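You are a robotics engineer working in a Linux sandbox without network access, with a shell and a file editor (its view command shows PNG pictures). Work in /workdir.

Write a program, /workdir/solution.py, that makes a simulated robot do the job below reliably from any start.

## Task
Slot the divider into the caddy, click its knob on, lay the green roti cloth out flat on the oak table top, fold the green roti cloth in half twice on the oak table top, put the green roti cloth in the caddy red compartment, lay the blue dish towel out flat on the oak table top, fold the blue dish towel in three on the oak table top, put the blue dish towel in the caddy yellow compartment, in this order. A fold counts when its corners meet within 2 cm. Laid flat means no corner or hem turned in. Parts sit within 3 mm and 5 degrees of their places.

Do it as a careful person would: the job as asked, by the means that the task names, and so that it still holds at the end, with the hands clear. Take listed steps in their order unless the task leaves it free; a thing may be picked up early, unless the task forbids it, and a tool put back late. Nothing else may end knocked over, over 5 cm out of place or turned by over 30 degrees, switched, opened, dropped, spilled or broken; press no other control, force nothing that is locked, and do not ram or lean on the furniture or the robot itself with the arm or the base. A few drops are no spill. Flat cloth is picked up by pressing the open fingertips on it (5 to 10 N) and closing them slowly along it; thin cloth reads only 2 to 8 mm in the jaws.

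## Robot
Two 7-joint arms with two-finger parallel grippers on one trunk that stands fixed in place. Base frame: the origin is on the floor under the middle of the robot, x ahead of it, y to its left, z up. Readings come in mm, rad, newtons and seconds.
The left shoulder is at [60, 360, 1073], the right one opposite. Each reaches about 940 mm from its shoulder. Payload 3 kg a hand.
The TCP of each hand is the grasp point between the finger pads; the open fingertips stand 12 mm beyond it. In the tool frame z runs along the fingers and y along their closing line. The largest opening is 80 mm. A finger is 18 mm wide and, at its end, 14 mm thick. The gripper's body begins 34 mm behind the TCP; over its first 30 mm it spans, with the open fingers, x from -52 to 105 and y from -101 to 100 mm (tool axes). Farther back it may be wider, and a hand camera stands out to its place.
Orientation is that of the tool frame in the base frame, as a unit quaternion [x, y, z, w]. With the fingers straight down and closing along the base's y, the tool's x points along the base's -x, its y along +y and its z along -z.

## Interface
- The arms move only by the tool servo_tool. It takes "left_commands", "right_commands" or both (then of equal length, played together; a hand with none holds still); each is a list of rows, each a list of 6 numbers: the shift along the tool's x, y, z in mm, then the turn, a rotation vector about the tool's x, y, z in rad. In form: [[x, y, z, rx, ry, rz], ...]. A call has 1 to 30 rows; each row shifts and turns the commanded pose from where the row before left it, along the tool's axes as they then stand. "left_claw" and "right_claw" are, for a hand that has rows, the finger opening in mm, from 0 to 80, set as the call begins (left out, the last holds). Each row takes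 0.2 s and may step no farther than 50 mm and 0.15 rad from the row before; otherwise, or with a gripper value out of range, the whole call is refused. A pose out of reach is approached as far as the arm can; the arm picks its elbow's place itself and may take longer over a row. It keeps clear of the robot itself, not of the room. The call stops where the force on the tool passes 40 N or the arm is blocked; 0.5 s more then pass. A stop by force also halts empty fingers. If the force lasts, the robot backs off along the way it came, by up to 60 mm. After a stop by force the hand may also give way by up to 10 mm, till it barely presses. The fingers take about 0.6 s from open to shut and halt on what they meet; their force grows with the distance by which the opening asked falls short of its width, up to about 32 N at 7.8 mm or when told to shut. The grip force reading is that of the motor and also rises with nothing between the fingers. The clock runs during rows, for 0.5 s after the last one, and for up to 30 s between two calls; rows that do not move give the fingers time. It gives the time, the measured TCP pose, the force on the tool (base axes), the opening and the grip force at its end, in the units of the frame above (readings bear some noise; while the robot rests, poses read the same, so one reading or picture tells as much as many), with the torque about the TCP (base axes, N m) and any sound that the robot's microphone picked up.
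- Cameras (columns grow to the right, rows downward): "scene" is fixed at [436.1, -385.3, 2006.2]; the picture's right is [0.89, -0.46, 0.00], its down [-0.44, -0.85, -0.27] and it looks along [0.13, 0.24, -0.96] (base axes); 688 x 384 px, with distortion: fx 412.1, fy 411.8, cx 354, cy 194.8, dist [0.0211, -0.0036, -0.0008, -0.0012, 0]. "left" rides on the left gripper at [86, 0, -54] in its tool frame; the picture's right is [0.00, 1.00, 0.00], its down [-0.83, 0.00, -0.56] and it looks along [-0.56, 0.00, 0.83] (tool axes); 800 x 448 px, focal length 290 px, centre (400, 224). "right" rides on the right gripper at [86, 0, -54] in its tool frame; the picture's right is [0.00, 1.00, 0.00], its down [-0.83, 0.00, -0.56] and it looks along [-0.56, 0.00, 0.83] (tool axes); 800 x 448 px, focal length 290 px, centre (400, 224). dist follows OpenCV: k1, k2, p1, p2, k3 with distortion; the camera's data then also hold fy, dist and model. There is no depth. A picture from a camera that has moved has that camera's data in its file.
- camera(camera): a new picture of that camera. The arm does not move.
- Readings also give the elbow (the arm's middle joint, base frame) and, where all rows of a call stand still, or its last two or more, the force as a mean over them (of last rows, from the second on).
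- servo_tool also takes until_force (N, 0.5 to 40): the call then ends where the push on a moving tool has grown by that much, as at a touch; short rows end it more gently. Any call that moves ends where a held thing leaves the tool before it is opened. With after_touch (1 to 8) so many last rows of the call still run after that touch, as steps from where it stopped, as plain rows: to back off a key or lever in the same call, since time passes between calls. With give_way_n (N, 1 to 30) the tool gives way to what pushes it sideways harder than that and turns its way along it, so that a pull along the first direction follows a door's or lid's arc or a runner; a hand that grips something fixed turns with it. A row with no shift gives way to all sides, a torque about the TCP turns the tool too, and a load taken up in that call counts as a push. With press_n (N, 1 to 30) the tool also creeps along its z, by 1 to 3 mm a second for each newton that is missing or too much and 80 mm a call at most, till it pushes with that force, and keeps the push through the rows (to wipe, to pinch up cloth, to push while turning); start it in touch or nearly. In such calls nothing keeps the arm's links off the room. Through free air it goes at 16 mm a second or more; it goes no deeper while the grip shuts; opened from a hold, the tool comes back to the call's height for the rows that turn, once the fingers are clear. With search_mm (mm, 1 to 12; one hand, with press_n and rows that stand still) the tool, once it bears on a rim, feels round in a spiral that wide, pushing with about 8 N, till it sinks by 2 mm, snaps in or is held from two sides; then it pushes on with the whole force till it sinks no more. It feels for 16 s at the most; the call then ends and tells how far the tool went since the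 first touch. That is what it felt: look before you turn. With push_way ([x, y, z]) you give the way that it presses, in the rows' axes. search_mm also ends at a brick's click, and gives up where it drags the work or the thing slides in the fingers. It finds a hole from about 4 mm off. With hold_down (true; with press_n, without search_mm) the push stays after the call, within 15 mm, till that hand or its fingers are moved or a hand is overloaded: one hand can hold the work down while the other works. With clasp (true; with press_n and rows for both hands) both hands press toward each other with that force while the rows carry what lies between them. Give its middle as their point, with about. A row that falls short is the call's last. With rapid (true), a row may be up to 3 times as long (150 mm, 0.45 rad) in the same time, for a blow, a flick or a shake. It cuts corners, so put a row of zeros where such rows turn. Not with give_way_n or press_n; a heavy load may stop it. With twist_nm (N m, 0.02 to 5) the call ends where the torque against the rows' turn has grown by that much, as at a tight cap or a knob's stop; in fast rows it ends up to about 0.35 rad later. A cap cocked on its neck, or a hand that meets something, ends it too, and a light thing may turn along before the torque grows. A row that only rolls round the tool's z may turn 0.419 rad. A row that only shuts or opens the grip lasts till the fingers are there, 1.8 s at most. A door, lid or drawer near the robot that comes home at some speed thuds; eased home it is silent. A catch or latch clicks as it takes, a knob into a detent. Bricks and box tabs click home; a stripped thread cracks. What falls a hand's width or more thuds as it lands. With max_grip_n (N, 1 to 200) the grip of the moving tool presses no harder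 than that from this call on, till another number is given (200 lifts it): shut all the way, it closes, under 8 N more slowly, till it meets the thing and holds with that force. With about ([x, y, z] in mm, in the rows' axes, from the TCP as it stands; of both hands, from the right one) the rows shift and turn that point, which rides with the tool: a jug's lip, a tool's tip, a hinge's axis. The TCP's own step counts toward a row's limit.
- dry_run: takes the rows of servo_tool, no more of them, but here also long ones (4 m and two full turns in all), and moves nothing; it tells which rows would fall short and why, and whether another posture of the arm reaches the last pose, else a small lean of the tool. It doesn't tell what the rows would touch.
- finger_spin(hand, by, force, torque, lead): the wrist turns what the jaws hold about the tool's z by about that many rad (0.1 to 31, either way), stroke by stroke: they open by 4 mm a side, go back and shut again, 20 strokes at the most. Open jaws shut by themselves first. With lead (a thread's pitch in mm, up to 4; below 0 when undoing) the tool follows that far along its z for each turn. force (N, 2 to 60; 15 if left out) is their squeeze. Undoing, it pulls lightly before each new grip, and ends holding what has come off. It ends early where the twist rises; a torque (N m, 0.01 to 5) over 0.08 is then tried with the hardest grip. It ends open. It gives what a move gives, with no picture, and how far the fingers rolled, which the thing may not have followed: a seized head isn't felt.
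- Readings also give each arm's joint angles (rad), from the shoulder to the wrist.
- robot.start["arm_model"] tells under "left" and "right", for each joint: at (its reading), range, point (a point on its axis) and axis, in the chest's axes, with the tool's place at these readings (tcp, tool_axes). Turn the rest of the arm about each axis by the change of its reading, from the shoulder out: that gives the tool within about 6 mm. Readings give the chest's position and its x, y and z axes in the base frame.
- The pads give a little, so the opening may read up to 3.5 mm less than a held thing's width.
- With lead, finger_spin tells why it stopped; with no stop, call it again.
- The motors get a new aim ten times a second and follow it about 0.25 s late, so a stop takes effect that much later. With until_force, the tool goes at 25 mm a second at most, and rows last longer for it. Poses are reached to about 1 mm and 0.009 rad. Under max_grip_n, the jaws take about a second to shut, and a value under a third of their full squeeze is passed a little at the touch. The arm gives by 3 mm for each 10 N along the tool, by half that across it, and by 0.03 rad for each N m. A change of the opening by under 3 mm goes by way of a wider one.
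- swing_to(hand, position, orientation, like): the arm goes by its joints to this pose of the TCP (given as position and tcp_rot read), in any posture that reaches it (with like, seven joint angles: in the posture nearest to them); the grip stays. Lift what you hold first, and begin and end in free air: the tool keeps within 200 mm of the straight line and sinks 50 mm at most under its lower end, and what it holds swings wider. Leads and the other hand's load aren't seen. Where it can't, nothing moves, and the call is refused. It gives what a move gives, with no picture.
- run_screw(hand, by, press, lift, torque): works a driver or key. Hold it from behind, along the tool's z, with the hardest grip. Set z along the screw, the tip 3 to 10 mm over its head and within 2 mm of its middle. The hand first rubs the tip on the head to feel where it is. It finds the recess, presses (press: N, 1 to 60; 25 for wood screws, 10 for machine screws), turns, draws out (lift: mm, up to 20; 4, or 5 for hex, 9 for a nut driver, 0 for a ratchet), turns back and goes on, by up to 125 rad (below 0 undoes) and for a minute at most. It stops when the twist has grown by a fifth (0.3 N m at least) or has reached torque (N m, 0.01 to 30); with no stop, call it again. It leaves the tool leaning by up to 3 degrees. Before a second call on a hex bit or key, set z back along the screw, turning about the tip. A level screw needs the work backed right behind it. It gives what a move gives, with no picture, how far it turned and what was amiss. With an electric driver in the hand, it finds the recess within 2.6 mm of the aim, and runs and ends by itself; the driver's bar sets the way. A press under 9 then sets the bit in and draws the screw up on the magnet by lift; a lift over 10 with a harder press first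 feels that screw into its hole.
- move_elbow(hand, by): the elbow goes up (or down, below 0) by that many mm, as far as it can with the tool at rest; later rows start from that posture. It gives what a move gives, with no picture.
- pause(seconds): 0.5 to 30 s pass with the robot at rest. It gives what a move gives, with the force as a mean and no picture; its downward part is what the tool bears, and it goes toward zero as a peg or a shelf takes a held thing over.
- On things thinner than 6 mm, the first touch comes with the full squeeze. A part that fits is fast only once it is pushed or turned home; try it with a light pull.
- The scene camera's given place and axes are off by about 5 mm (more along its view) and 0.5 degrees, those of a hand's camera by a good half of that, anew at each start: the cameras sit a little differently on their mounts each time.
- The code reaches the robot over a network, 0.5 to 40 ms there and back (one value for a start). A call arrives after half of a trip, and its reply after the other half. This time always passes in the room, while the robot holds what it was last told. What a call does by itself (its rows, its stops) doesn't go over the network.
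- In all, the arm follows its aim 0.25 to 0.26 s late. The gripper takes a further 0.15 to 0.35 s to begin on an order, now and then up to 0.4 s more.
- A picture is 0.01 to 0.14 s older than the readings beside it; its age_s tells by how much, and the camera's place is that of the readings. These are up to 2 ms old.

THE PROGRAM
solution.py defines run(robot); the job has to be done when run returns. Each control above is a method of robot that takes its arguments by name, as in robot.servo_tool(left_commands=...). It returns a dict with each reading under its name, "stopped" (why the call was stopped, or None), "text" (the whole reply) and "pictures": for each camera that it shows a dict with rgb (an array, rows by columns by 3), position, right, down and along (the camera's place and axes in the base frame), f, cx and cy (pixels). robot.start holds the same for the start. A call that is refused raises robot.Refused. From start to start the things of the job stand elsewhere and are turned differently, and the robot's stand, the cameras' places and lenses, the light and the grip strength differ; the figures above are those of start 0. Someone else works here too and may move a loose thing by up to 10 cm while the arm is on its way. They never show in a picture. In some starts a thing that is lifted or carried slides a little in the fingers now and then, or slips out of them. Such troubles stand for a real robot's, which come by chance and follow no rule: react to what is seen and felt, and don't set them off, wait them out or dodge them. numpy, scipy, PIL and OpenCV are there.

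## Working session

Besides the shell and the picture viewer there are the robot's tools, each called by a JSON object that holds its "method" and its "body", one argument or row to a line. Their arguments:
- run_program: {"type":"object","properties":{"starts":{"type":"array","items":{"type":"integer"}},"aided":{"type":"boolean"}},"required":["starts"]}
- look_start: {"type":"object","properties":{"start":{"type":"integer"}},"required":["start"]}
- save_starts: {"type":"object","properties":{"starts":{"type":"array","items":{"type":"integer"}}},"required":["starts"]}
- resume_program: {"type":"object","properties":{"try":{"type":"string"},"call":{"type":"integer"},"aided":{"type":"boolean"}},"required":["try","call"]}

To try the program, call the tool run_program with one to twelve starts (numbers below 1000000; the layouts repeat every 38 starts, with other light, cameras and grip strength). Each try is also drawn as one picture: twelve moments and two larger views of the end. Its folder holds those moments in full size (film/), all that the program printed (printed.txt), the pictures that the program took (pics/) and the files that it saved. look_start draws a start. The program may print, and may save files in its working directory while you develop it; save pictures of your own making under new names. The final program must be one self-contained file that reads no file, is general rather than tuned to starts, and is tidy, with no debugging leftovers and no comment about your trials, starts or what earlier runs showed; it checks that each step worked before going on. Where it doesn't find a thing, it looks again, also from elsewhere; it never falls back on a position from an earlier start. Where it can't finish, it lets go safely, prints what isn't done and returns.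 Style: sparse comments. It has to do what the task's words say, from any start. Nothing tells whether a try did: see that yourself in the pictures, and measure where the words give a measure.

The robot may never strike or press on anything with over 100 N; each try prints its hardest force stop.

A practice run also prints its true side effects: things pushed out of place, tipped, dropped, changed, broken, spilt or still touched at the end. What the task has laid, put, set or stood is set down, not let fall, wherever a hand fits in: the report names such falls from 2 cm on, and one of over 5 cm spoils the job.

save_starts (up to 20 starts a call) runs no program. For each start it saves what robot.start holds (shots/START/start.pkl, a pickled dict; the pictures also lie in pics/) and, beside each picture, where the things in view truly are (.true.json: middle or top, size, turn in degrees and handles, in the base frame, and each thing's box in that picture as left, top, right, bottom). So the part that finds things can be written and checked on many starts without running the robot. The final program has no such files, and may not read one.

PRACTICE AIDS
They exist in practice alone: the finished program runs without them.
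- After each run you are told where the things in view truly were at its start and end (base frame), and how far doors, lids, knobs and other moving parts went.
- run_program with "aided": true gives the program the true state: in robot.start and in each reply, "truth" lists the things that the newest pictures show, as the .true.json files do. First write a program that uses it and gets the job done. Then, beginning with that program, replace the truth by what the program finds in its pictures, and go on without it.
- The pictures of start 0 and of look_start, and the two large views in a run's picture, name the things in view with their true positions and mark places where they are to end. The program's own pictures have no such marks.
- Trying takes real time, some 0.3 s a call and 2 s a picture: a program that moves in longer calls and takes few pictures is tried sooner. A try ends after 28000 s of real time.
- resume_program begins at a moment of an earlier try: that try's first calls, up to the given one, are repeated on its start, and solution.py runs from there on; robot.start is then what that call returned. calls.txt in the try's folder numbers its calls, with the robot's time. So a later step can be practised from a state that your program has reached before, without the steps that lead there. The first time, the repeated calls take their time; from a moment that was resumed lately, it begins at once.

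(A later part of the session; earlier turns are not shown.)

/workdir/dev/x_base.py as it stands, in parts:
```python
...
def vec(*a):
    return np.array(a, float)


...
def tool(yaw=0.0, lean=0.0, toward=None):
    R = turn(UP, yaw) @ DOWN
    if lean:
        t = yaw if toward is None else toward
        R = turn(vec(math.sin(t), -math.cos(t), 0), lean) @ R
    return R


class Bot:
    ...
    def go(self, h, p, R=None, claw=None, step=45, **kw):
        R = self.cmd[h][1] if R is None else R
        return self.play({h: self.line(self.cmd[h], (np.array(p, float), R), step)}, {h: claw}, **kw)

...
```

View /workdir/view/a.png

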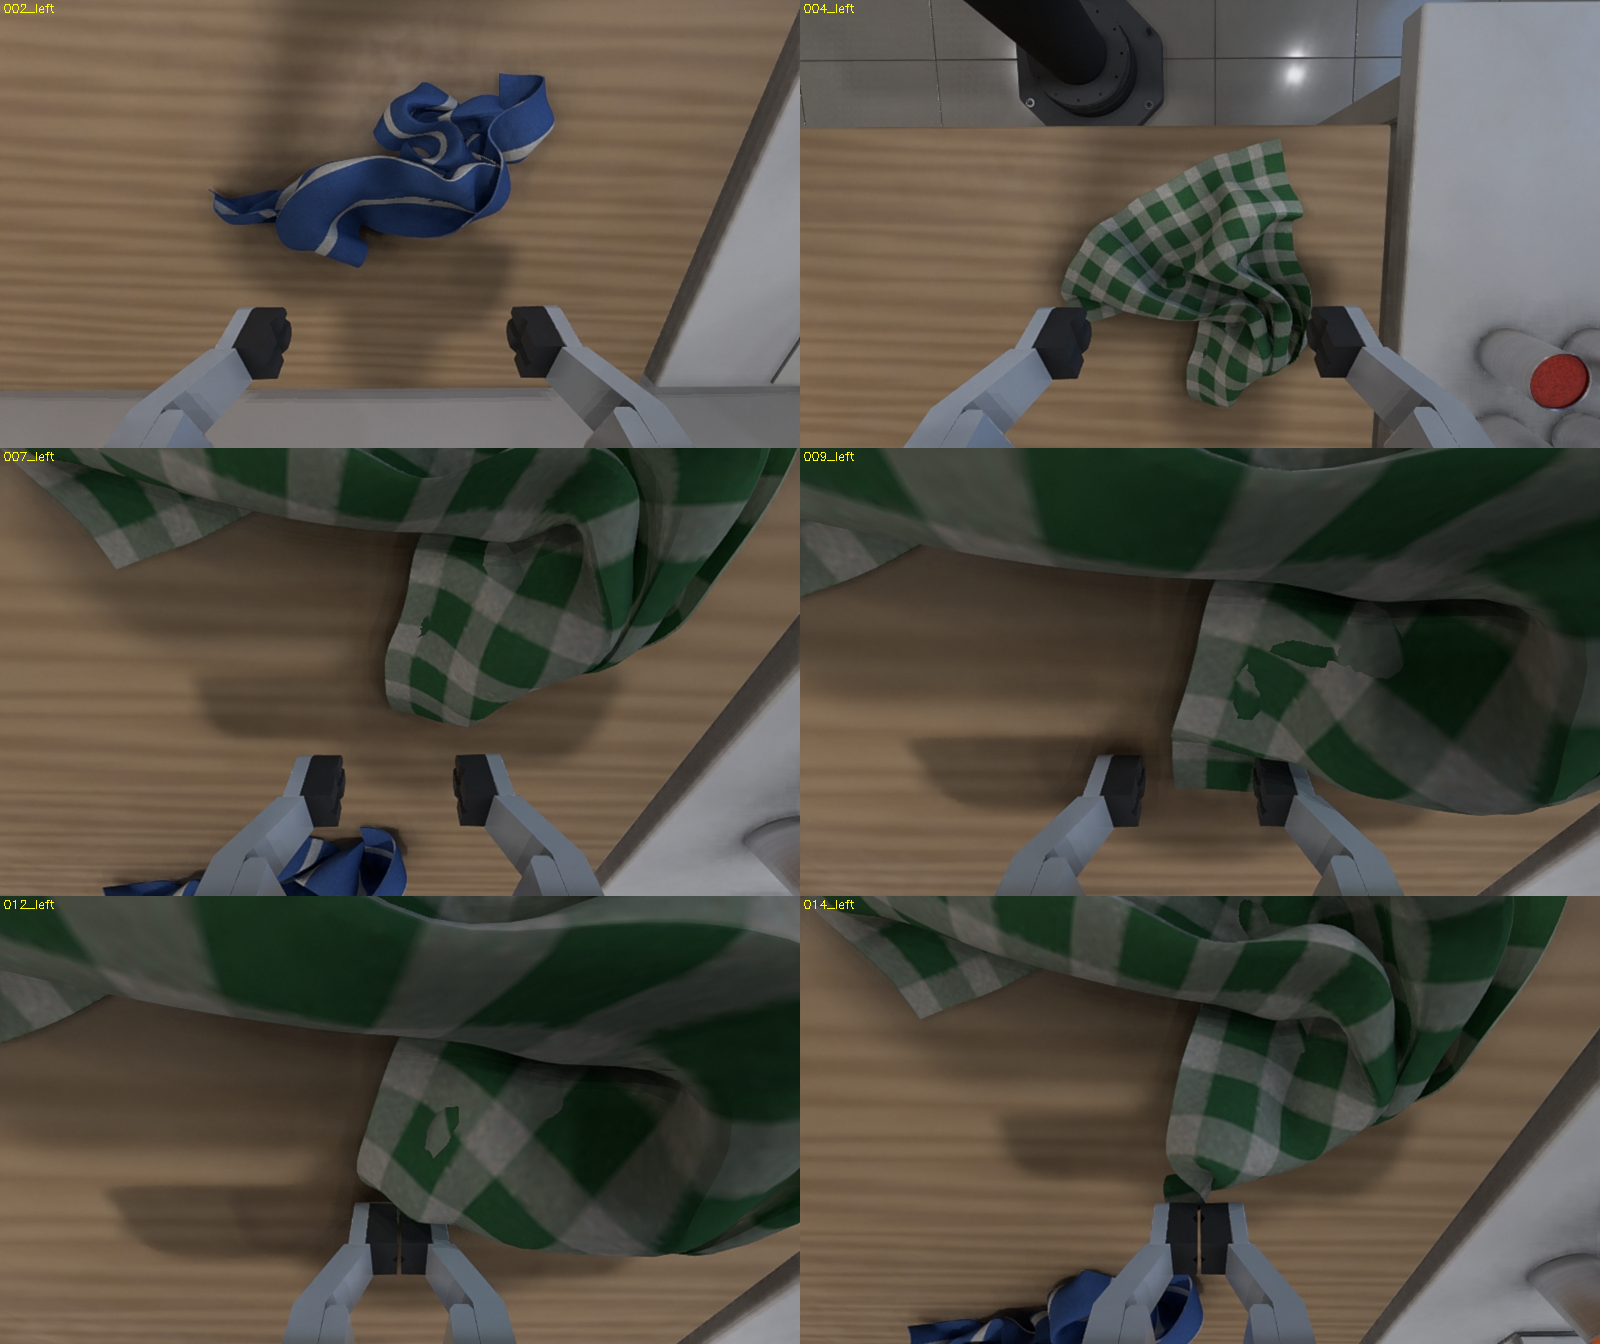

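View /workdir/view/b.png

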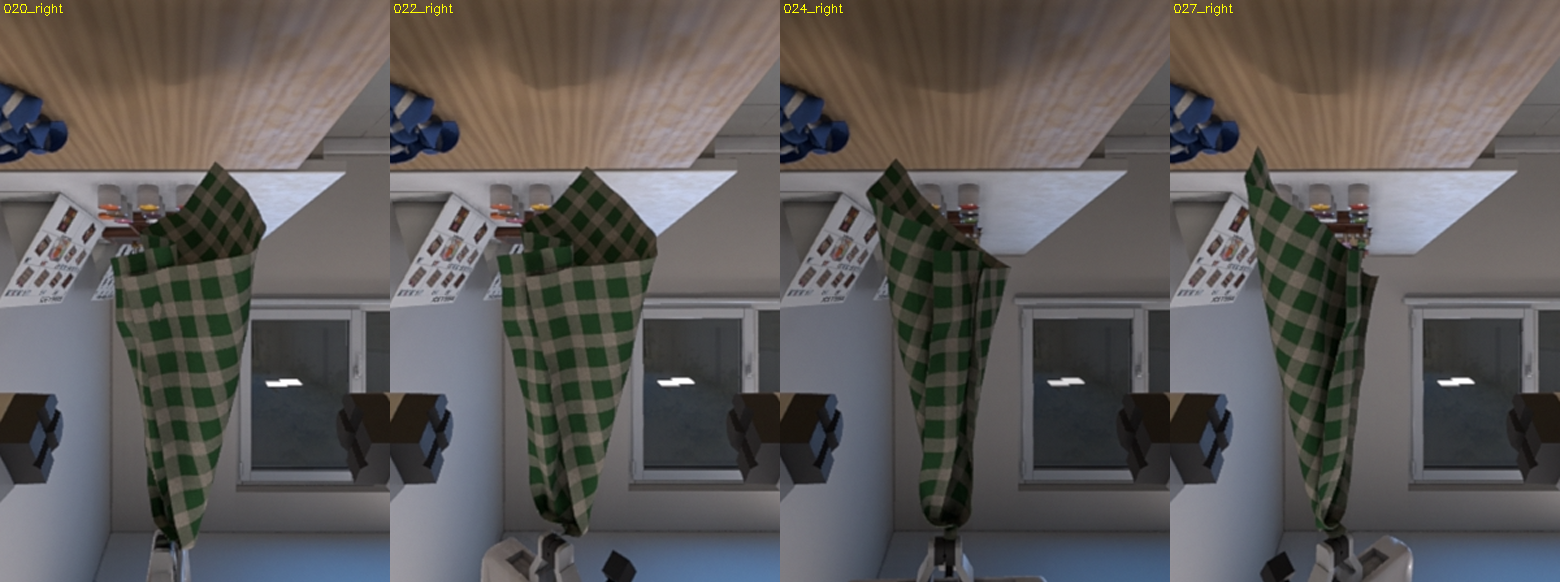

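```bash
cd /workdir; which gcc cc g++ clang tcc; python3 -c "import numba" 2>&1 | tail -1; pip list 2>/dev/null | head -30
cat > dev/x3.py <<'E'

def show(b, r, tag, h='right'):
    extra = [l for l in r['text'].split('\n') if not l.startswith(('left', 'right', 'chest', 'clock'))]
    print(tag, extra, 't', r['clock'], 'p', r[h + '_position'], r[h + '_tcp_rot'], 'F', r[h + '_ft_force'], 'M', r[h + '_moment'], 'w', r[h + '_width'], 'real %.0f' % (time.time() - T0))


def tr(robot, cam, *names):
    rep = robot.camera(camera=cam)
    for t in rep['truth']:
        if t['name'] in names:
            print('   ', t)
    return {t['name']: t for t in rep['truth']}


def run(robot):
    global T0
    T0 = time.time()
    print('wall', T0)
    b = Bot(robot)
    h = 'right'
    b.go(h, [520, -250, 1050], tool(0))
    T = tr(robot, h)
    d = T['caddy divider']
    c = np.array(T['caddy yellow compartment']['top']) + vec(0, -89.5, 0)
    p = np.array(d['centre'])
    yaw = math.radians(d['yaw'] + 90)
    b.go(h, [p[0], p[1], 850], tool(yaw), claw=40)
    T = tr(robot, h, 'caddy divider', 'divider holder')
    p = np.array(T['caddy divider']['centre'])
    b.go(h, [p[0], p[1], 850], tool(yaw))
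    r = b.go(h, [p[0], p[1], 776], step=30)
    show(b, r, 'at')
    r = b.go(h, [p[0], p[1], 776], claw=0)
    show(b, r, 'shut')
    tr(robot, h, 'caddy divider', 'divider holder')
    r = b.go(h, [p[0], p[1], 850], step=20)
    show(b, r, 'lift')
    tr(robot, h, 'caddy divider', 'divider holder')
    r = b.go(h, [c[0], c[1], 850], tool(0))
    r = b.go(h, [c[0], c[1], 826], tool(0), step=10)
    show(b, r, 'over')
    tr(robot, h, 'caddy divider', 'linen caddy')
    r = b.go(h, [c[0], c[1], 770], until_force=8, step=10)
    show(b, r, 'down')
    tr(robot, h, 'caddy divider', 'linen caddy')
    r = b.go(h, b.cmd[h][0], claw=40)
    b.go(h, [c[0], c[1], 880])
    T = tr(robot, h, 'caddy divider', 'divider knob')
    peg = np.array(T['caddy divider']['centre'])
    k = np.array(d['centre'])
    b.go(h, [600, -150, 950])
    T = tr(robot, h, 'divider knob')
    k = np.array(T['divider knob']['centre'])
    b.go(h, [k[0], k[1], 850], claw=45)
    b.go(h, [k[0], k[1], 752], step=25)
    r = b.go(h, [k[0], k[1], 752], claw=0)
    show(b, r, 'knob')
    b.go(h, [k[0], k[1], 860])
    tr(robot, h, 'divider knob')
    b.go(h, [peg[0], peg[1], 860])
    r = b.go(h, [peg[0], peg[1], 828], step=10)
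    show(b, r, 'over peg')
    tr(robot, h, 'divider knob', 'caddy divider')
    for f in (4, 10, 15):
        r = b.go(h, [peg[0], peg[1], 800], until_force=f, step=4)
        show(b, r, 'push %d' % f)
        tr(robot, h, 'divider knob')
    r = b.go(h, b.cmd[h][0], claw=50)
    b.go(h, [peg[0], peg[1], 880])
    tr(robot, h, 'divider knob', 'caddy divider')
E
cat dev/x_base.py dev/x3.py > solution.py
```

```text
ModuleNotFoundError: No module named 'numba'
which: no gcc in (/usr/local/sbin:/usr/local/bin:/usr/sbin:/usr/bin:/sbin:/bin)
which: no cc in (/usr/local/sbin:/usr/local/bin:/usr/sbin:/usr/bin:/sbin:/bin)
which: no g++ in (/usr/local/sbin:/usr/local/bin:/usr/sbin:/usr/bin:/sbin:/bin)
which: no clang in (/usr/local/sbin:/usr/local/bin:/usr/sbin:/usr/bin:/sbin:/bin)
which: no tcc in (/usr/local/sbin:/usr/local/bin:/usr/sbin:/usr/bin:/sbin:/bin)
```

{"method": "run_program", "body": {
  "starts": [0,1,6,10],
  "aided": true
}}

```text
start 0: the program ran to its end; ended at 37 s after 37 calls; force stops 0; side effects: none; picture: runs/006_start0/film.png
truly, at the start (base frame, mm): caddy divider middle [790.0, -328.0, 767.0], turned -12.0 degrees; divider knob middle [767.0, -152.0, 742.0], turned -93.0 degrees; green roti cloth middle [480.0, 359.0, 746.0]; oak table top top [680.0, -50.0, 730.0], turned -90.0 degrees; caddy red compartment top [530.0, -467.0, 736.0], turned -90.0 degrees; blue dish towel middle [772.0, 228.0, 751.0]; caddy yellow compartment top [530.0, -280.0, 736.0], turned -90.0 degrees; linen caddy middle [530.0, -378.0, 755.0], turned -90.0 degrees
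truly, at the end (base frame, mm): caddy divider middle [529.0, -369.0, 767.0], turned -90.0 degrees; divider knob middle [529.0, -369.0, 799.0], turned -93.0 degrees; green roti cloth middle [480.0, 359.0, 746.0]; oak table top top [680.0, -50.0, 730.0], turned -90.0 degrees; caddy red compartment top [530.0, -467.0, 736.0], turned -90.0 degrees; blue dish towel middle [772.0, 228.0, 751.0]; caddy yellow compartment top [530.0, -280.0, 736.0], turned -90.0 degrees; linen caddy middle [530.0, -378.0, 755.0], turned -90.0 degrees; divider holder middle [789.0, -328.0, 741.0], turned -102.0 degrees
.0, 'tilt': 0, 'foot_top_z': [730.0, 755.0]}
    {'name': 'divider knob', 'centre': [767.0, -152.0, 742.0], 'size': [26.0, 26.0, 25.0], 'yaw': -93.0, 'tilt': 0, 'foot_top_z': [730.0, 755.0]}
knob [] t 25.6 p [766.4, -151.5, 753.3] [-0.001, 1.0, -0.001, 0.0] F [-0.2, -0.2, 0.1] M [0.01, 0.03, -0.01] w 24.3 real 68
    {'name': 'divider knob', 'centre': [765.0, -154.0, 850.0], 'size': [26.0, 26.0, 25.0], 'yaw': -93.0, 'tilt': 0, 'foot_top_z': [838.0, 863.0]}
over peg [] t 30.4 p [528.5, -369.2, 828.7] [-0.001, 1.0, -0.001, 0.0] F [-0.1, -0.6, -0.1] M [-0.02, -0.02, 0.0] w 24.3 real 82
    {'name': 'caddy divider', 'centre': [529.0, -370.0, 767.0], 'size': [8.0, 292.0, 62.0], 'yaw': -90.0, 'tilt': 0, 'foot_top_z': [736.0, 798.0]}
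    {'name': 'divider knob', 'centre': [528.0, -369.0, 818.0], 'size': [26.0, 26.0, 25.0], 'yaw': -93.0, 'tilt': 0, 'foot_top_z': [805.0, 830.0]}
push 4 ['heard: snap', "stopped in row 7 (right hand): the force on the tool changed by as much as was asked; the commanded pose now lies on the row's line, as far along as the tool got"] t 32.3 p [529.4, -369.6, 809.6] [-0.001, 1.0, -0.001, 0.001] F [2.4, -1.7, -0.9] M [-0.05, -0.05, 0.01] w 24.3 real 87
    {'name': 'divider knob', 'centre': [529.0, -369.0, 799.0], 'size': [26.0, 26.0, 25.0], 'yaw': -93.0, 'tilt': 0, 'foot_top_z': [786.0, 811.0]}
push 10 ["stopped in row 3 (right hand): the force on the tool changed by as much as was asked; the commanded pose now lies on the row's line, as far along as the tool got"] t 33.5 p [529.4, -369.7, 809.6] [-0.001, 1.0, -0.001, 0.0] F [0.3, 0.5, 0.4] M [-0.01, -0.04, 0.02] w 24.3 real 91
    {'name': 'divider knob', 'centre': [529.0, -369.0, 799.0], 'size': [26.0, 26.0, 25.0], 'yaw': -93.0, 'tilt': 0, 'foot_top_z': [786.0, 811.0]}
push 15 ["stopped in row 3 (right hand): the force on the tool changed by as much as was asked; the commanded pose now lies on the row's line, as far along as the tool got"] t 34.7 p [529.5, -369.7, 809.2] [-0.001, 1.0, -0.002, 0.0] F [-0.2, 0.0, 0.1] M [-0.08, -0.02, 0.02] w 23.9 real 96
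    {'name': 'divider knob', 'centre': [529.0, -369.0, 799.0], 'size': [26.0, 26.0, 25.0], 'yaw': -93.0, 'tilt': 0, 'foot_top_z': [786.0, 811.0]}
    {'name': 'caddy divider', 'centre': [529.0, -369.0, 767.0], 'size': [8.0, 292.0, 62.0], 'yaw': -90.0, 'tilt': 0, 'foot_top_z': [736.0, 798.0]}
    {'name': 'divider knob', 'centre': [529.0, -369.0, 799.0], 'size': [26.0, 26.0, 25.0], 'yaw': -93.0, 'tilt': 0, 'foot_top_z': [786.0, 811.0]}

start 1: the program ran to its end; ended at 33 s after 37 calls; force stops 0; side effects: none; picture: runs/006_start1/film.png
truly, at the start (base frame, mm): caddy divider middle [833.0, -292.0, 767.0], turned -5.0 degrees; divider knob middle [762.0, 2.0, 742.0], turned 131.0 degrees; green roti cloth middle [528.0, 319.0, 747.0]; oak table top top [680.0, -50.0, 730.0], turned -90.0 degrees; caddy red compartment top [530.0, -467.0, 736.0], turned -90.0 degrees; blue dish towel middle [829.0, 236.0, 747.0]; caddy yellow compartment top [530.0, -280.0, 736.0], turned -90.0 degrees; linen caddy middle [530.0, -378.0, 755.0], turned -90.0 degrees; divider holder middle [833.0, -292.0, 741.0], turned -95.0 degrees
truly, at the end (base frame, mm): caddy divider middle [532.0, -369.0, 789.0], turned -90.0 degrees; divider knob middle [497.0, -346.0, 748.0], turned -58.0 degrees; green roti cloth middle [528.0, 319.0, 747.0]; oak table top top [680.0, -50.0, 730.0], turned -90.0 degrees; caddy red compartment top [533.0, -467.0, 736.0], turned -90.0 degrees; blue dish towel middle [829.0, 236.0, 747.0]; caddy yellow compartment top [533.0, -280.0, 736.0], turned -90.0 degrees; linen caddy middle [533.0, -378.0, 755.0], turned -90.0 degrees; divider holder middle [833.0, -291.0, 741.0], turned -95.0 degrees
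[26.0, 26.0, 25.0], 'yaw': 131.0, 'tilt': 0, 'foot_top_z': [730.0, 755.0]}
    {'name': 'divider knob', 'centre': [762.0, 2.0, 742.0], 'size': [26.0, 26.0, 25.0], 'yaw': 131.0, 'tilt': 0, 'foot_top_z': [730.0, 755.0]}
knob [] t 22.8 p [761.9, 2.3, 752.6] [-0.001, 1.0, -0.001, -0.001] F [0.6, 0.3, 1.2] M [0.0, 0.01, -0.01] w 24.0 real 44
    {'name': 'divider knob', 'centre': [761.0, 2.0, 850.0], 'size': [26.0, 26.0, 25.0], 'yaw': 132.0, 'tilt': 0, 'foot_top_z': [837.0, 862.0]}
over peg [] t 27.9 p [535.0, -370.6, 839.4] [-0.001, 1.0, 0.0, 0.003] F [-1.1, -0.3, 24.1] M [0.05, 0.14, -0.02] w 24.1 real 53
    {'name': 'caddy divider', 'centre': [533.0, -369.0, 789.0], 'size': [8.0, 292.0, 62.0], 'yaw': -90.0, 'tilt': 9, 'foot_top_z': [736.0, 842.0]}
    {'name': 'divider knob', 'centre': [535.0, -371.0, 830.0], 'size': [26.0, 26.0, 25.0], 'yaw': 131.0, 'tilt': 10, 'foot_top_z': [815.0, 846.0]}
push 4 ["stopped in row 2 (right hand): the force on the tool changed by as much as was asked; the commanded pose now lies on the row's line, as far along as the tool got"] t 28.9 p [536.5, -370.9, 838.0] [-0.001, 1.0, 0.0, 0.004] F [0.3, -0.3, 0.5] M [0.01, 0.04, 0.03] w 23.9 real 56
    {'name': 'divider knob', 'centre': [535.0, -371.0, 830.0], 'size': [26.0, 26.0, 25.0], 'yaw': 130.0, 'tilt': 21, 'foot_top_z': [811.0, 848.0]}
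push 10 ["stopped in row 3 (right hand): the force on the tool changed by as much as was asked; the commanded pose now lies on the row's line, as far along as the tool got"] t 30.0 p [536.5, -370.3, 837.2] [-0.001, 1.0, 0.0, 0.004] F [-0.7, 0.1, 1.6] M [0.02, 0.06, -0.01] w 24.0 real 59
    {'name': 'divider knob', 'centre': [535.0, -370.0, 829.0], 'size': [26.0, 26.0, 25.0], 'yaw': 129.0, 'tilt': 24, 'foot_top_z': [810.0, 848.0]}
push 15 ["stopped in row 4 (right hand): the force on the tool changed by as much as was asked; the commanded pose now lies on the row's line, as far along as the tool got"] t 31.4 p [536.6, -370.1, 835.4] [-0.001, 1.0, 0.0, 0.004] F [0.8, 0.4, -1.7] M [0.04, -0.03, 0.0] w 23.9 real 62
    {'name': 'divider knob', 'centre': [534.0, -370.0, 828.0], 'size': [26.0, 26.0, 25.0], 'yaw': 127.0, 'tilt': 33, 'foot_top_z': [807.0, 848.0]}
    {'name': 'caddy divider', 'centre': [532.0, -369.0, 789.0], 'size': [8.0, 292.0, 62.0], 'yaw': -90.0, 'tilt': 9, 'foot_top_z': [736.0, 842.0]}
    {'name': 'divider knob', 'centre': [497.0, -346.0, 748.0], 'size': [26.0, 26.0, 25.0], 'yaw': -58.0, 'tilt': 78, 'foot_top_z': [728.0, 767.0]}

start 6: the program ran to its end; ended at 34 s after 37 calls; force stops 0; side effects: none; picture: runs/006_start6/film.png
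truly, at the start (base frame, mm): caddy divider middle [795.0, -190.0, 767.0], turned 19.0 degrees; divider knob middle [576.0, -91.0, 742.0], turned 66.0 degrees; green roti cloth middle [467.0, 361.0, 747.0]; oak table top top [680.0, -50.0, 730.0], turned -90.0 degrees; caddy red compartment top [530.0, -467.0, 736.0], turned -90.0 degrees; blue dish towel middle [790.0, 174.0, 751.0]; caddy yellow compartment top [530.0, -280.0, 736.0], turned -90.0 degrees; linen caddy middle [530.0, -378.0, 755.0], turned -90.0 degrees; divider holder middle [795.0, -190.0, 741.0], turned -71.0 degrees
truly, at the end (base frame, mm): caddy divider middle [532.0, -369.0, 789.0], turned -90.0 degrees; divider knob middle [534.0, -370.0, 827.0], turned 69.0 degrees; green roti cloth middle [467.0, 361.0, 747.0]; oak table top top [680.0, -50.0, 730.0], turned -90.0 degrees; caddy red compartment top [532.0, -467.0, 736.0], turned -90.0 degrees; blue dish towel middle [790.0, 174.0, 751.0]; caddy yellow compartment top [532.0, -280.0, 736.0], turned -90.0 degrees; linen caddy middle [532.0, -378.0, 755.0], turned -90.0 degrees; divider holder middle [795.0, -190.0, 741.0], turned -71.0 degrees
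e': [26.0, 26.0, 25.0], 'yaw': 66.0, 'tilt': 0, 'foot_top_z': [730.0, 755.0]}
    {'name': 'divider knob', 'centre': [576.0, -91.0, 742.0], 'size': [26.0, 26.0, 25.0], 'yaw': 66.0, 'tilt': 0, 'foot_top_z': [730.0, 755.0]}
knob [] t 23.1 p [576.5, -91.9, 750.4] [0.001, 1.0, 0.0, 0.001] F [-0.5, 0.3, -0.1] M [0.0, -0.03, -0.02] w 24.3 real 65
    {'name': 'divider knob', 'centre': [576.0, -91.0, 852.0], 'size': [26.0, 26.0, 25.0], 'yaw': 66.0, 'tilt': 1, 'foot_top_z': [840.0, 865.0]}
over peg [] t 27.5 p [537.1, -369.6, 837.2] [0.001, 1.0, 0.001, 0.006] F [3.8, 0.8, 16.7] M [0.07, 0.07, -0.01] w 24.4 real 78
    {'name': 'caddy divider', 'centre': [533.0, -369.0, 789.0], 'size': [8.0, 292.0, 62.0], 'yaw': -90.0, 'tilt': 9, 'foot_top_z': [736.0, 842.0]}
    {'name': 'divider knob', 'centre': [535.0, -370.0, 830.0], 'size': [26.0, 26.0, 25.0], 'yaw': 66.0, 'tilt': 15, 'foot_top_z': [814.0, 846.0]}
push 4 ["stopped in row 2 (right hand): the force on the tool changed by as much as was asked; the commanded pose now lies on the row's line, as far along as the tool got"] t 28.5 p [537.3, -369.8, 834.4] [0.001, 1.0, 0.0, 0.006] F [-0.2, -0.9, -0.5] M [0.02, 0.0, 0.0] w 24.0 real 82
    {'name': 'divider knob', 'centre': [534.0, -370.0, 829.0], 'size': [26.0, 26.0, 25.0], 'yaw': 69.0, 'tilt': 32, 'foot_top_z': [809.0, 848.0]}
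push 10 ["stopped in row 4 (right hand): the force on the tool changed by as much as was asked; the commanded pose now lies on the row's line, as far along as the tool got"] t 29.8 p [537.7, -369.4, 831.6] [0.001, 1.0, 0.001, 0.008] F [1.4, -0.7, 1.6] M [-0.02, -0.04, -0.01] w 24.1 real 87
    {'name': 'divider knob', 'centre': [535.0, -369.0, 826.0], 'size': [26.0, 26.0, 25.0], 'yaw': 70.0, 'tilt': 35, 'foot_top_z': [806.0, 846.0]}
push 15 ["stopped in row 4 (right hand): the force on the tool changed by as much as was asked; the commanded pose now lies on the row's line, as far along as the tool got"] t 31.1 p [537.8, -369.6, 831.2] [0.001, 1.0, 0.001, 0.01] F [0.1, 0.5, 4.0] M [-0.01, 0.02, 0.0] w 24.1 real 91
    {'name': 'divider knob', 'centre': [535.0, -370.0, 826.0], 'size': [26.0, 26.0, 25.0], 'yaw': 70.0, 'tilt': 35, 'foot_top_z': [806.0, 846.0]}
    {'name': 'caddy divider', 'centre': [532.0, -369.0, 789.0], 'size': [8.0, 292.0, 62.0], 'yaw': -90.0, 'tilt': 9, 'foot_top_z': [736.0, 842.0]}
    {'name': 'divider knob', 'centre': [534.0, -370.0, 827.0], 'size': [26.0, 26.0, 25.0], 'yaw': 69.0, 'tilt': 31, 'foot_top_z': [807.0, 846.0]}

start 10: the program ran to its end; ended at 43 s after 37 calls; force stops 0; side effects: none; picture: runs/006_start10/film.png
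truly, at the start (base frame, mm): caddy divider middle [765.0, -244.0, 767.0], turned 21.0 degrees; divider knob middle [738.0, 24.0, 742.0], turned 7.0 degrees; green roti cloth middle [431.0, 416.0, 748.0]; oak table top top [630.0, 0.0, 730.0], turned -90.0 degrees; caddy red compartment top [480.0, -417.0, 736.0], turned -90.0 degrees; blue dish towel middle [728.0, 299.0, 748.0]; caddy yellow compartment top [480.0, -230.0, 736.0], turned -90.0 degrees; linen caddy middle [480.0, -328.0, 755.0], turned -90.0 degrees
truly, at the end (base frame, mm): caddy divider middle [764.0, -242.0, 767.0], turned 21.0 degrees; divider knob middle [764.0, -242.0, 799.0], turned 7.0 degrees; green roti cloth middle [431.0, 416.0, 748.0]; oak table top top [630.0, 0.0, 730.0], turned -90.0 degrees; blue dish towel middle [728.0, 299.0, 748.0]; caddy yellow compartment top [480.0, -230.0, 736.0], turned -90.0 degrees; divider holder middle [764.0, -244.0, 741.0], turned -69.0 degrees; linen caddy middle [480.0, -328.0, 755.0], turned -90.0 degrees
[764.0, -243.0, 767.0], 'size': [8.0, 292.0, 62.0], 'yaw': 21.0, 'tilt': 0, 'foot_top_z': [736.0, 798.0]}
    {'name': 'divider knob', 'centre': [738.0, 24.0, 742.0], 'size': [26.0, 26.0, 25.0], 'yaw': 7.0, 'tilt': 0, 'foot_top_z': [730.0, 755.0]}
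    {'name': 'divider knob', 'centre': [738.0, 24.0, 742.0], 'size': [26.0, 26.0, 25.0], 'yaw': 7.0, 'tilt': 0, 'foot_top_z': [730.0, 755.0]}
knob [] t 31.5 p [738.3, 24.3, 752.4] [0.0, 1.0, 0.002, 0.0] F [-0.4, 0.2, 0.6] M [-0.01, 0.01, -0.01] w 24.3 real 73
    {'name': 'divider knob', 'centre': [738.0, 24.0, 848.0], 'size': [26.0, 26.0, 25.0], 'yaw': 7.0, 'tilt': 0, 'foot_top_z': [836.0, 861.0]}
over peg [] t 35.9 p [764.3, -242.7, 828.5] [0.0, 1.0, 0.002, 0.0] F [0.4, -0.7, -0.4] M [-0.02, -0.02, -0.01] w 24.3 real 84
    {'name': 'caddy divider', 'centre': [764.0, -243.0, 767.0], 'size': [8.0, 292.0, 62.0], 'yaw': 21.0, 'tilt': 0, 'foot_top_z': [736.0, 798.0]}
    {'name': 'divider knob', 'centre': [764.0, -243.0, 819.0], 'size': [26.0, 26.0, 25.0], 'yaw': 7.0, 'tilt': 0, 'foot_top_z': [806.0, 831.0]}
push 4 ['heard: snap', "stopped in row 7 (right hand): the force on the tool changed by as much as was asked; the commanded pose now lies on the row's line, as far along as the tool got"] t 37.9 p [764.0, -242.0, 808.4] [-0.001, 1.0, 0.002, 0.0] F [0.0, 0.5, -0.1] M [0.0, -0.02, 0.0] w 24.3 real 90
    {'name': 'divider knob', 'centre': [764.0, -242.0, 799.0], 'size': [26.0, 26.0, 25.0], 'yaw': 7.0, 'tilt': 0, 'foot_top_z': [786.0, 811.0]}
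push 10 ["stopped in row 3 (right hand): the force on the tool changed by as much as was asked; the commanded pose now lies on the row's line, as far along as the tool got"] t 39.2 p [764.9, -241.8, 808.1] [0.0, 1.0, 0.001, 0.001] F [0.2, -0.4, 0.4] M [-0.05, -0.04, -0.03] w 24.3 real 95
    {'name': 'divider knob', 'centre': [765.0, -242.0, 799.0], 'size': [26.0, 26.0, 25.0], 'yaw': 7.0, 'tilt': 1, 'foot_top_z': [786.0, 811.0]}
push 15 [] t 40.3 p [764.7, -241.9, 807.9] [0.0, 1.0, 0.002, 0.003] F [-1.6, 0.9, 16.2] M [-0.05, 0.1, 0.0] w 24.3 real 99
    {'name': 'divider knob', 'centre': [765.0, -242.0, 799.0], 'size': [26.0, 26.0, 25.0], 'yaw': 7.0, 'tilt': 0, 'foot_top_z': [786.0, 811.0]}
    {'name': 'caddy divider', 'centre': [764.0, -242.0, 767.0], 'size': [8.0, 292.0, 62.0], 'yaw': 21.0, 'tilt': 0, 'foot_top_z': [736.0, 798.0]}
    {'name': 'divider knob', 'centre': [764.0, -242.0, 799.0], 'size': [26.0, 26.0, 25.0], 'yaw': 7.0, 'tilt': 0, 'foot_top_z': [786.0, 811.0]}
```

```bash
cd /workdir; grep wall runs/006_*/printed.txt; ls -l --time-style=full-iso runs/006_*/film.png | cut -c30-; for s in 0 1 6 10; do echo == $s; sed -n '2,/^down/p' runs/006_start$s/printed.txt | grep -v holder | sed "s/'size[^]]*\],//; s/the commanded pose.*got//; s/'name': //" | cut -c1-250; done
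```

```text
runs/006_start0/printed.txt:wall 1797870020.5243318
runs/006_start1/printed.txt:wall 1797870011.1447685
runs/006_start10/printed.txt:wall 1797870021.45264
runs/006_start6/printed.txt:wall 1797870020.1578574
825 1970-01-01 00:00:00.000000000 +0000 runs/006_start0/film.png
645 1970-01-01 00:00:00.000000000 +0000 runs/006_start1/film.png
798 1970-01-01 00:00:00.000000000 +0000 runs/006_start10/film.png
407 1970-01-01 00:00:00.000000000 +0000 runs/006_start6/film.png
== 0
    {'caddy divider', 'centre': [790.0, -328.0, 767.0],  'yaw': -12.0, 'tilt': 0, 'foot_top_z': [736.0, 798.0]}
at [] t 7.6 p [788.9, -327.8, 775.2] [-0.629, 0.778, -0.002, -0.001] F [-0.1, 0.4, -0.2] M [-0.02, -0.01, -0.02] w 40.0 real 17
shut [] t 8.8 p [788.8, -327.8, 775.3] [-0.629, 0.778, -0.002, -0.001] F [0.0, 1.5, 0.6] M [-0.01, -0.03, 0.02] w 7.6 real 20
    {'caddy divider', 'centre': [789.0, -328.0, 767.0],  'yaw': -12.0, 'tilt': 0, 'foot_top_z': [736.0, 798.0]}
lift [] t 10.3 p [789.1, -328.9, 850.6] [-0.628, 0.778, -0.002, -0.001] F [-0.5, 1.0, -0.5] M [-0.02, -0.01, 0.01] w 7.6 real 26
    {'caddy divider', 'centre': [789.0, -329.0, 842.0],  'yaw': -12.0, 'tilt': 0, 'foot_top_z': [811.0, 873.0]}
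over [] t 14.0 p [528.9, -369.3, 825.8] [-0.001, 1.0, 0.0, -0.001] F [0.9, -0.5, 0.0] M [-0.02, -0.03, -0.02] w 7.6 real 38
    {'caddy divider', 'centre': [529.0, -369.0, 817.0],  'yaw': -90.0, 'tilt': 0, 'foot_top_z': [786.0, 849.0]}
    {'linen caddy', 'centre': [530.0, -378.0, 755.0],  'yaw': -90.0, 'tilt': 0, 'foot_top_z': [730.0, 780.0]}
down ["stopped in row 6 (right hand): the force on the tool changed by as much as was asked; "] t 16.9 p [529.7, -370.2, 775.4] [-0.001, 1.0, 0.001, 0.0] F [-0.1, -1.4, 0.4] M [-0.01, 0.04, 0.01] w 7.6 real 47
== 1
    {'caddy divider', 'centre': [833.0, -292.0, 767.0],  'yaw': -5.0, 'tilt': 0, 'foot_top_z': [736.0, 798.0]}
at [] t 5.5 p [833.5, -292.9, 777.2] [-0.675, 0.738, 0.0, -0.001] F [-0.6, -0.1, 0.4] M [0.0, -0.01, -0.03] w 39.9 real 9
shut [] t 6.8 p [833.5, -292.9, 777.3] [-0.676, 0.737, 0.0, -0.001] F [-0.5, 0.1, -0.3] M [-0.05, 0.01, 0.04] w 7.8 real 11
    {'caddy divider', 'centre': [834.0, -292.0, 767.0],  'yaw': -5.0, 'tilt': 0, 'foot_top_z': [736.0, 798.0]}
lift [] t 8.2 p [832.3, -291.6, 848.8] [-0.675, 0.738, 0.001, -0.002] F [-0.2, 0.4, -1.6] M [0.05, -0.01, 0.0] w 7.8 real 15
    {'caddy divider', 'centre': [832.0, -290.0, 839.0],  'yaw': -5.0, 'tilt': 0, 'foot_top_z': [808.0, 870.0]}
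over [] t 12.2 p [530.0, -370.5, 827.9] [-0.001, 1.0, 0.002, -0.002] F [-0.8, -0.5, -0.8] M [0.01, 0.03, -0.07] w 7.8 real 25
    {'caddy divider', 'centre': [531.0, -370.0, 818.0],  'yaw': -90.0, 'tilt': 0, 'foot_top_z': [786.0, 849.0]}
    {'linen caddy', 'centre': [530.0, -378.0, 755.0],  'yaw': -90.0, 'tilt': 0, 'foot_top_z': [730.0, 780.0]}
down ["stopped in row 4 (right hand): the force on the tool changed by as much as was asked; "] t 14.2 p [529.5, -369.3, 799.3] [-0.001, 1.0, 0.002, 0.004] F [0.0, -0.3, -0.2] M [0.03, 0.03, 0.01] w 7.6 real 29
== 6
    {'caddy divider', 'centre': [795.0, -190.0, 767.0],  'yaw': 19.0, 'tilt': 0, 'foot_top_z': [736.0, 798.0]}
at [] t 6.8 p [796.2, -191.1, 776.1] [0.814, -0.581, 0.002, -0.001] F [-1.0, -1.5, -0.2] M [0.01, -0.02, -0.01] w 40.0 real 17
shut [] t 8.1 p [796.2, -191.2, 776.1] [0.814, -0.581, 0.002, -0.001] F [0.3, -0.1, -0.4] M [-0.04, -0.03, 0.04] w 7.9 real 20
    {'caddy divider', 'centre': [796.0, -190.0, 767.0],  'yaw': 19.0, 'tilt': 0, 'foot_top_z': [736.0, 798.0]}
lift [] t 9.4 p [793.3, -190.9, 849.7] [0.814, -0.581, 0.002, -0.001] F [0.4, 0.1, -0.6] M [0.03, 0.01, -0.06] w 7.9 real 25
    {'caddy divider', 'centre': [793.0, -190.0, 841.0],  'yaw': 19.0, 'tilt': 0, 'foot_top_z': [810.0, 872.0]}
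over [] t 13.9 p [529.8, -369.8, 823.9] [0.0, 1.0, 0.002, 0.0] F [0.5, 0.6, 0.2] M [-0.03, 0.02, -0.04] w 7.9 real 39
    {'caddy divider', 'centre': [531.0, -370.0, 815.0],  'yaw': -90.0, 'tilt': 0, 'foot_top_z': [784.0, 846.0]}
    {'linen caddy', 'centre': [530.0, -378.0, 755.0],  'yaw': -90.0, 'tilt': 0, 'foot_top_z': [730.0, 780.0]}
down ["stopped in row 4 (right hand): the force on the tool changed by as much as was asked; "] t 15.8 p [529.3, -368.9, 800.6] [0.0, 1.0, 0.002, 0.003] F [0.6, -0.7, -0.8] M [-0.03, -0.03, 0.04] w 7.9 real 46
== 10
    {'caddy divider', 'centre': [765.0, -244.0, 767.0],  'yaw': 21.0, 'tilt': 0, 'foot_top_z': [736.0, 798.0]}
at [] t 7.9 p [764.6, -244.0, 776.6] [0.825, -0.566, -0.001, 0.0] F [0.8, -0.1, 0.5] M [-0.03, -0.03, 0.01] w 40.1 real 18
shut [] t 9.2 p [764.1, -244.2, 776.0] [0.825, -0.566, -0.001, 0.0] F [0.9, -0.7, -0.1] M [0.01, -0.02, -0.01] w 7.7 real 21
    {'caddy divider', 'centre': [764.0, -244.0, 767.0],  'yaw': 21.0, 'tilt': 0, 'foot_top_z': [736.0, 798.0]}
lift [] t 10.6 p [764.1, -244.5, 849.7] [0.825, -0.566, -0.001, -0.001] F [-0.2, -0.8, 0.0] M [0.01, 0.03, -0.04] w 0.0 real 26
    {'caddy divider', 'centre': [764.0, -243.0, 767.0],  'yaw': 21.0, 'tilt': 0, 'foot_top_z': [736.0, 798.0]}
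over [] t 17.8 p [480.7, -320.4, 826.0] [0.001, 1.0, 0.002, 0.002] F [1.3, -0.1, -0.2] M [0.02, 0.04, 0.02] w 0.0 real 41
    {'caddy divider', 'centre': [764.0, -243.0, 767.0],  'yaw': 21.0, 'tilt': 0, 'foot_top_z': [736.0, 798.0]}
    {'linen caddy', 'centre': [480.0, -328.0, 755.0],  'yaw': -90.0, 'tilt': 0, 'foot_top_z': [730.0, 780.0]}
down [] t 20.6 p [480.1, -320.2, 770.2] [0.0, 1.0, 0.002, 0.0] F [0.1, 0.7, 0.4] M [-0.02, 0.01, 0.06] w 0.0 real 47
```

```bash
cd /workdir
cat > dev/t_col.py <<'E'
import pickle, json, numpy as np, cv2
def project(c,P):
    d=P-c['position']; z=d@c['along']
    return np.stack([c['cx']+c['f']*(d@c['right'])/z, c['cy']+c['f']*(d@c['down'])/z],-1), z
ims=[];ims2=[]
for s in range(38):
    st=pickle.load(open(f'shots/{s}/start.pkl','rb'))
    c=st['pictures']['left']
    T={t['name']:t for cam in ('scene','left') for t in json.load(open(f'shots/{s}/pics/000_{cam}.true.json'))['things']}
    tc=T['oak table top']['top']
    X,Y=np.meshgrid(np.arange(340,-340,-2.)+tc[0],np.arange(550,-150,-2.)+tc[1],indexing='ij')
    uv,z=project(c,np.dstack([X,Y,X*0+730]))
    uv[z<10]=-99
    o=cv2.remap(c['rgb'],uv.astype(np.float32),None,cv2.INTER_LINEAR)
    ok=o.sum(2)>0
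    L=np.log(o.astype(float)+4)
    rb=L[...,0]-L[...,2]; rg=L[...,0]-L[...,1]
    if ok.sum()>2000: print(s,np.median(o[ok],0),np.round(np.percentile(rb[ok],[25,50,75,95]),2),np.round(np.median(rg[ok]),2))
    else: continue
    m=np.median(rb[ok])
    ims.append(o[:,:,::-1]); ims2.append(cv2.applyColorMap(np.clip(200+(rb-m)*300,0,255).astype(np.uint8),cv2.COLORMAP_JET)*ok[...,None].astype(np.uint8))
sel=list(range(0,len(ims),3))[:10]
cv2.imwrite('view/a.png',np.vstack([np.hstack([I[k] for k in sel[r*5:r*5+5]]) for r in range(2) for I in (ims,ims2)]))
E
python3 dev/t_col.py
```

```text
0 [105.  86.  67.] [0.4  0.43 0.45 0.49] 0.19
1 [117.  96.  74.] [0.23 0.46 0.49 0.53] 0.2
2 [154. 128.  96.] [0.41 0.46 0.48 0.51] 0.18
3 [115.  87.  63.] [0.49 0.57 0.61 0.64] 0.26
4 [106.  84.  65.] [0.38 0.47 0.5  0.54] 0.22
5 [108.  81.  56.] [0.58 0.62 0.65 0.68] 0.26
6 [154. 121.  91.] [0.49 0.52 0.55 0.58] 0.24
7 [120.  89.  65.] [0.55 0.58 0.6  0.64] 0.27
8 [142. 112.  82.] [0.48 0.53 0.56 0.6 ] 0.22
9 [129.  93.  65.] [0.63 0.67 0.7  0.76] 0.31
10 [106.  83.  58.] [0.55 0.58 0.6  0.64] 0.23
11 [111.  88.  68.] [0.16 0.47 0.51 0.55] 0.22
12 [119.  92.  69.] [0.48 0.53 0.55 0.58] 0.24
13 [141. 105.  75.] [0.28 0.62 0.65 0.69] 0.28
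14 [149. 112.  82.] [0.55 0.59 0.61 0.65] 0.27
15 [100.  78.  58.] [0.48 0.53 0.56 0.6 ] 0.24
16 [140. 107.  77.] [0.54 0.57 0.6  0.64] 0.25
17 [118.  93.  67.] [0.51 0.55 0.58 0.62] 0.23
18 [146. 118.  83.] [0.45 0.56 0.59 0.63] 0.21
19 [117.  86.  60.] [0.59 0.62 0.65 0.69] 0.29
20 [142. 115.  85.] [0.46 0.51 0.55 0.59] 0.21
21 [134. 101.  70.] [0.55 0.59 0.65 0.72] 0.26
22 [102.  76.  55.] [0.54 0.58 0.61 0.64] 0.27
23 [130.  98.  72.] [0.55 0.58 0.6  0.64] 0.26
24 [121.  91.  68.] [0.52 0.58 0.68 0.74] 0.28
25 [137. 112.  86.] [0.37 0.45 0.47 0.51] 0.19
26 [133. 104.  78.] [0.48 0.51 0.54 0.57] 0.24
27 [170. 133. 100.] [0.49 0.52 0.55 0.58] 0.24
28 [126.  95.  67.] [0.55 0.6  0.64 0.68] 0.27
29 [136. 109.  82.] [0.44 0.5  0.53 0.58] 0.22
30 [158. 119.  86.] [0.56 0.59 0.62 0.66] 0.27
31 [142. 112.  86.] [0.44 0.49 0.51 0.55] 0.23
32 [139. 100.  69.] [0.62 0.67 0.71 0.76] 0.32
33 [110.  88.  65.] [0.48 0.52 0.55 0.59] 0.21
34 [154. 116.  79.] [0.55 0.65 0.68 0.73] 0.27
35 [137. 103.  76.] [0.51 0.57 0.6  0.64] 0.27
36 [118.  94.  68.] [0.48 0.53 0.55 0.59] 0.22
37 [115.  91.  69.] [0.22 0.5  0.53 0.57] 0.23
```

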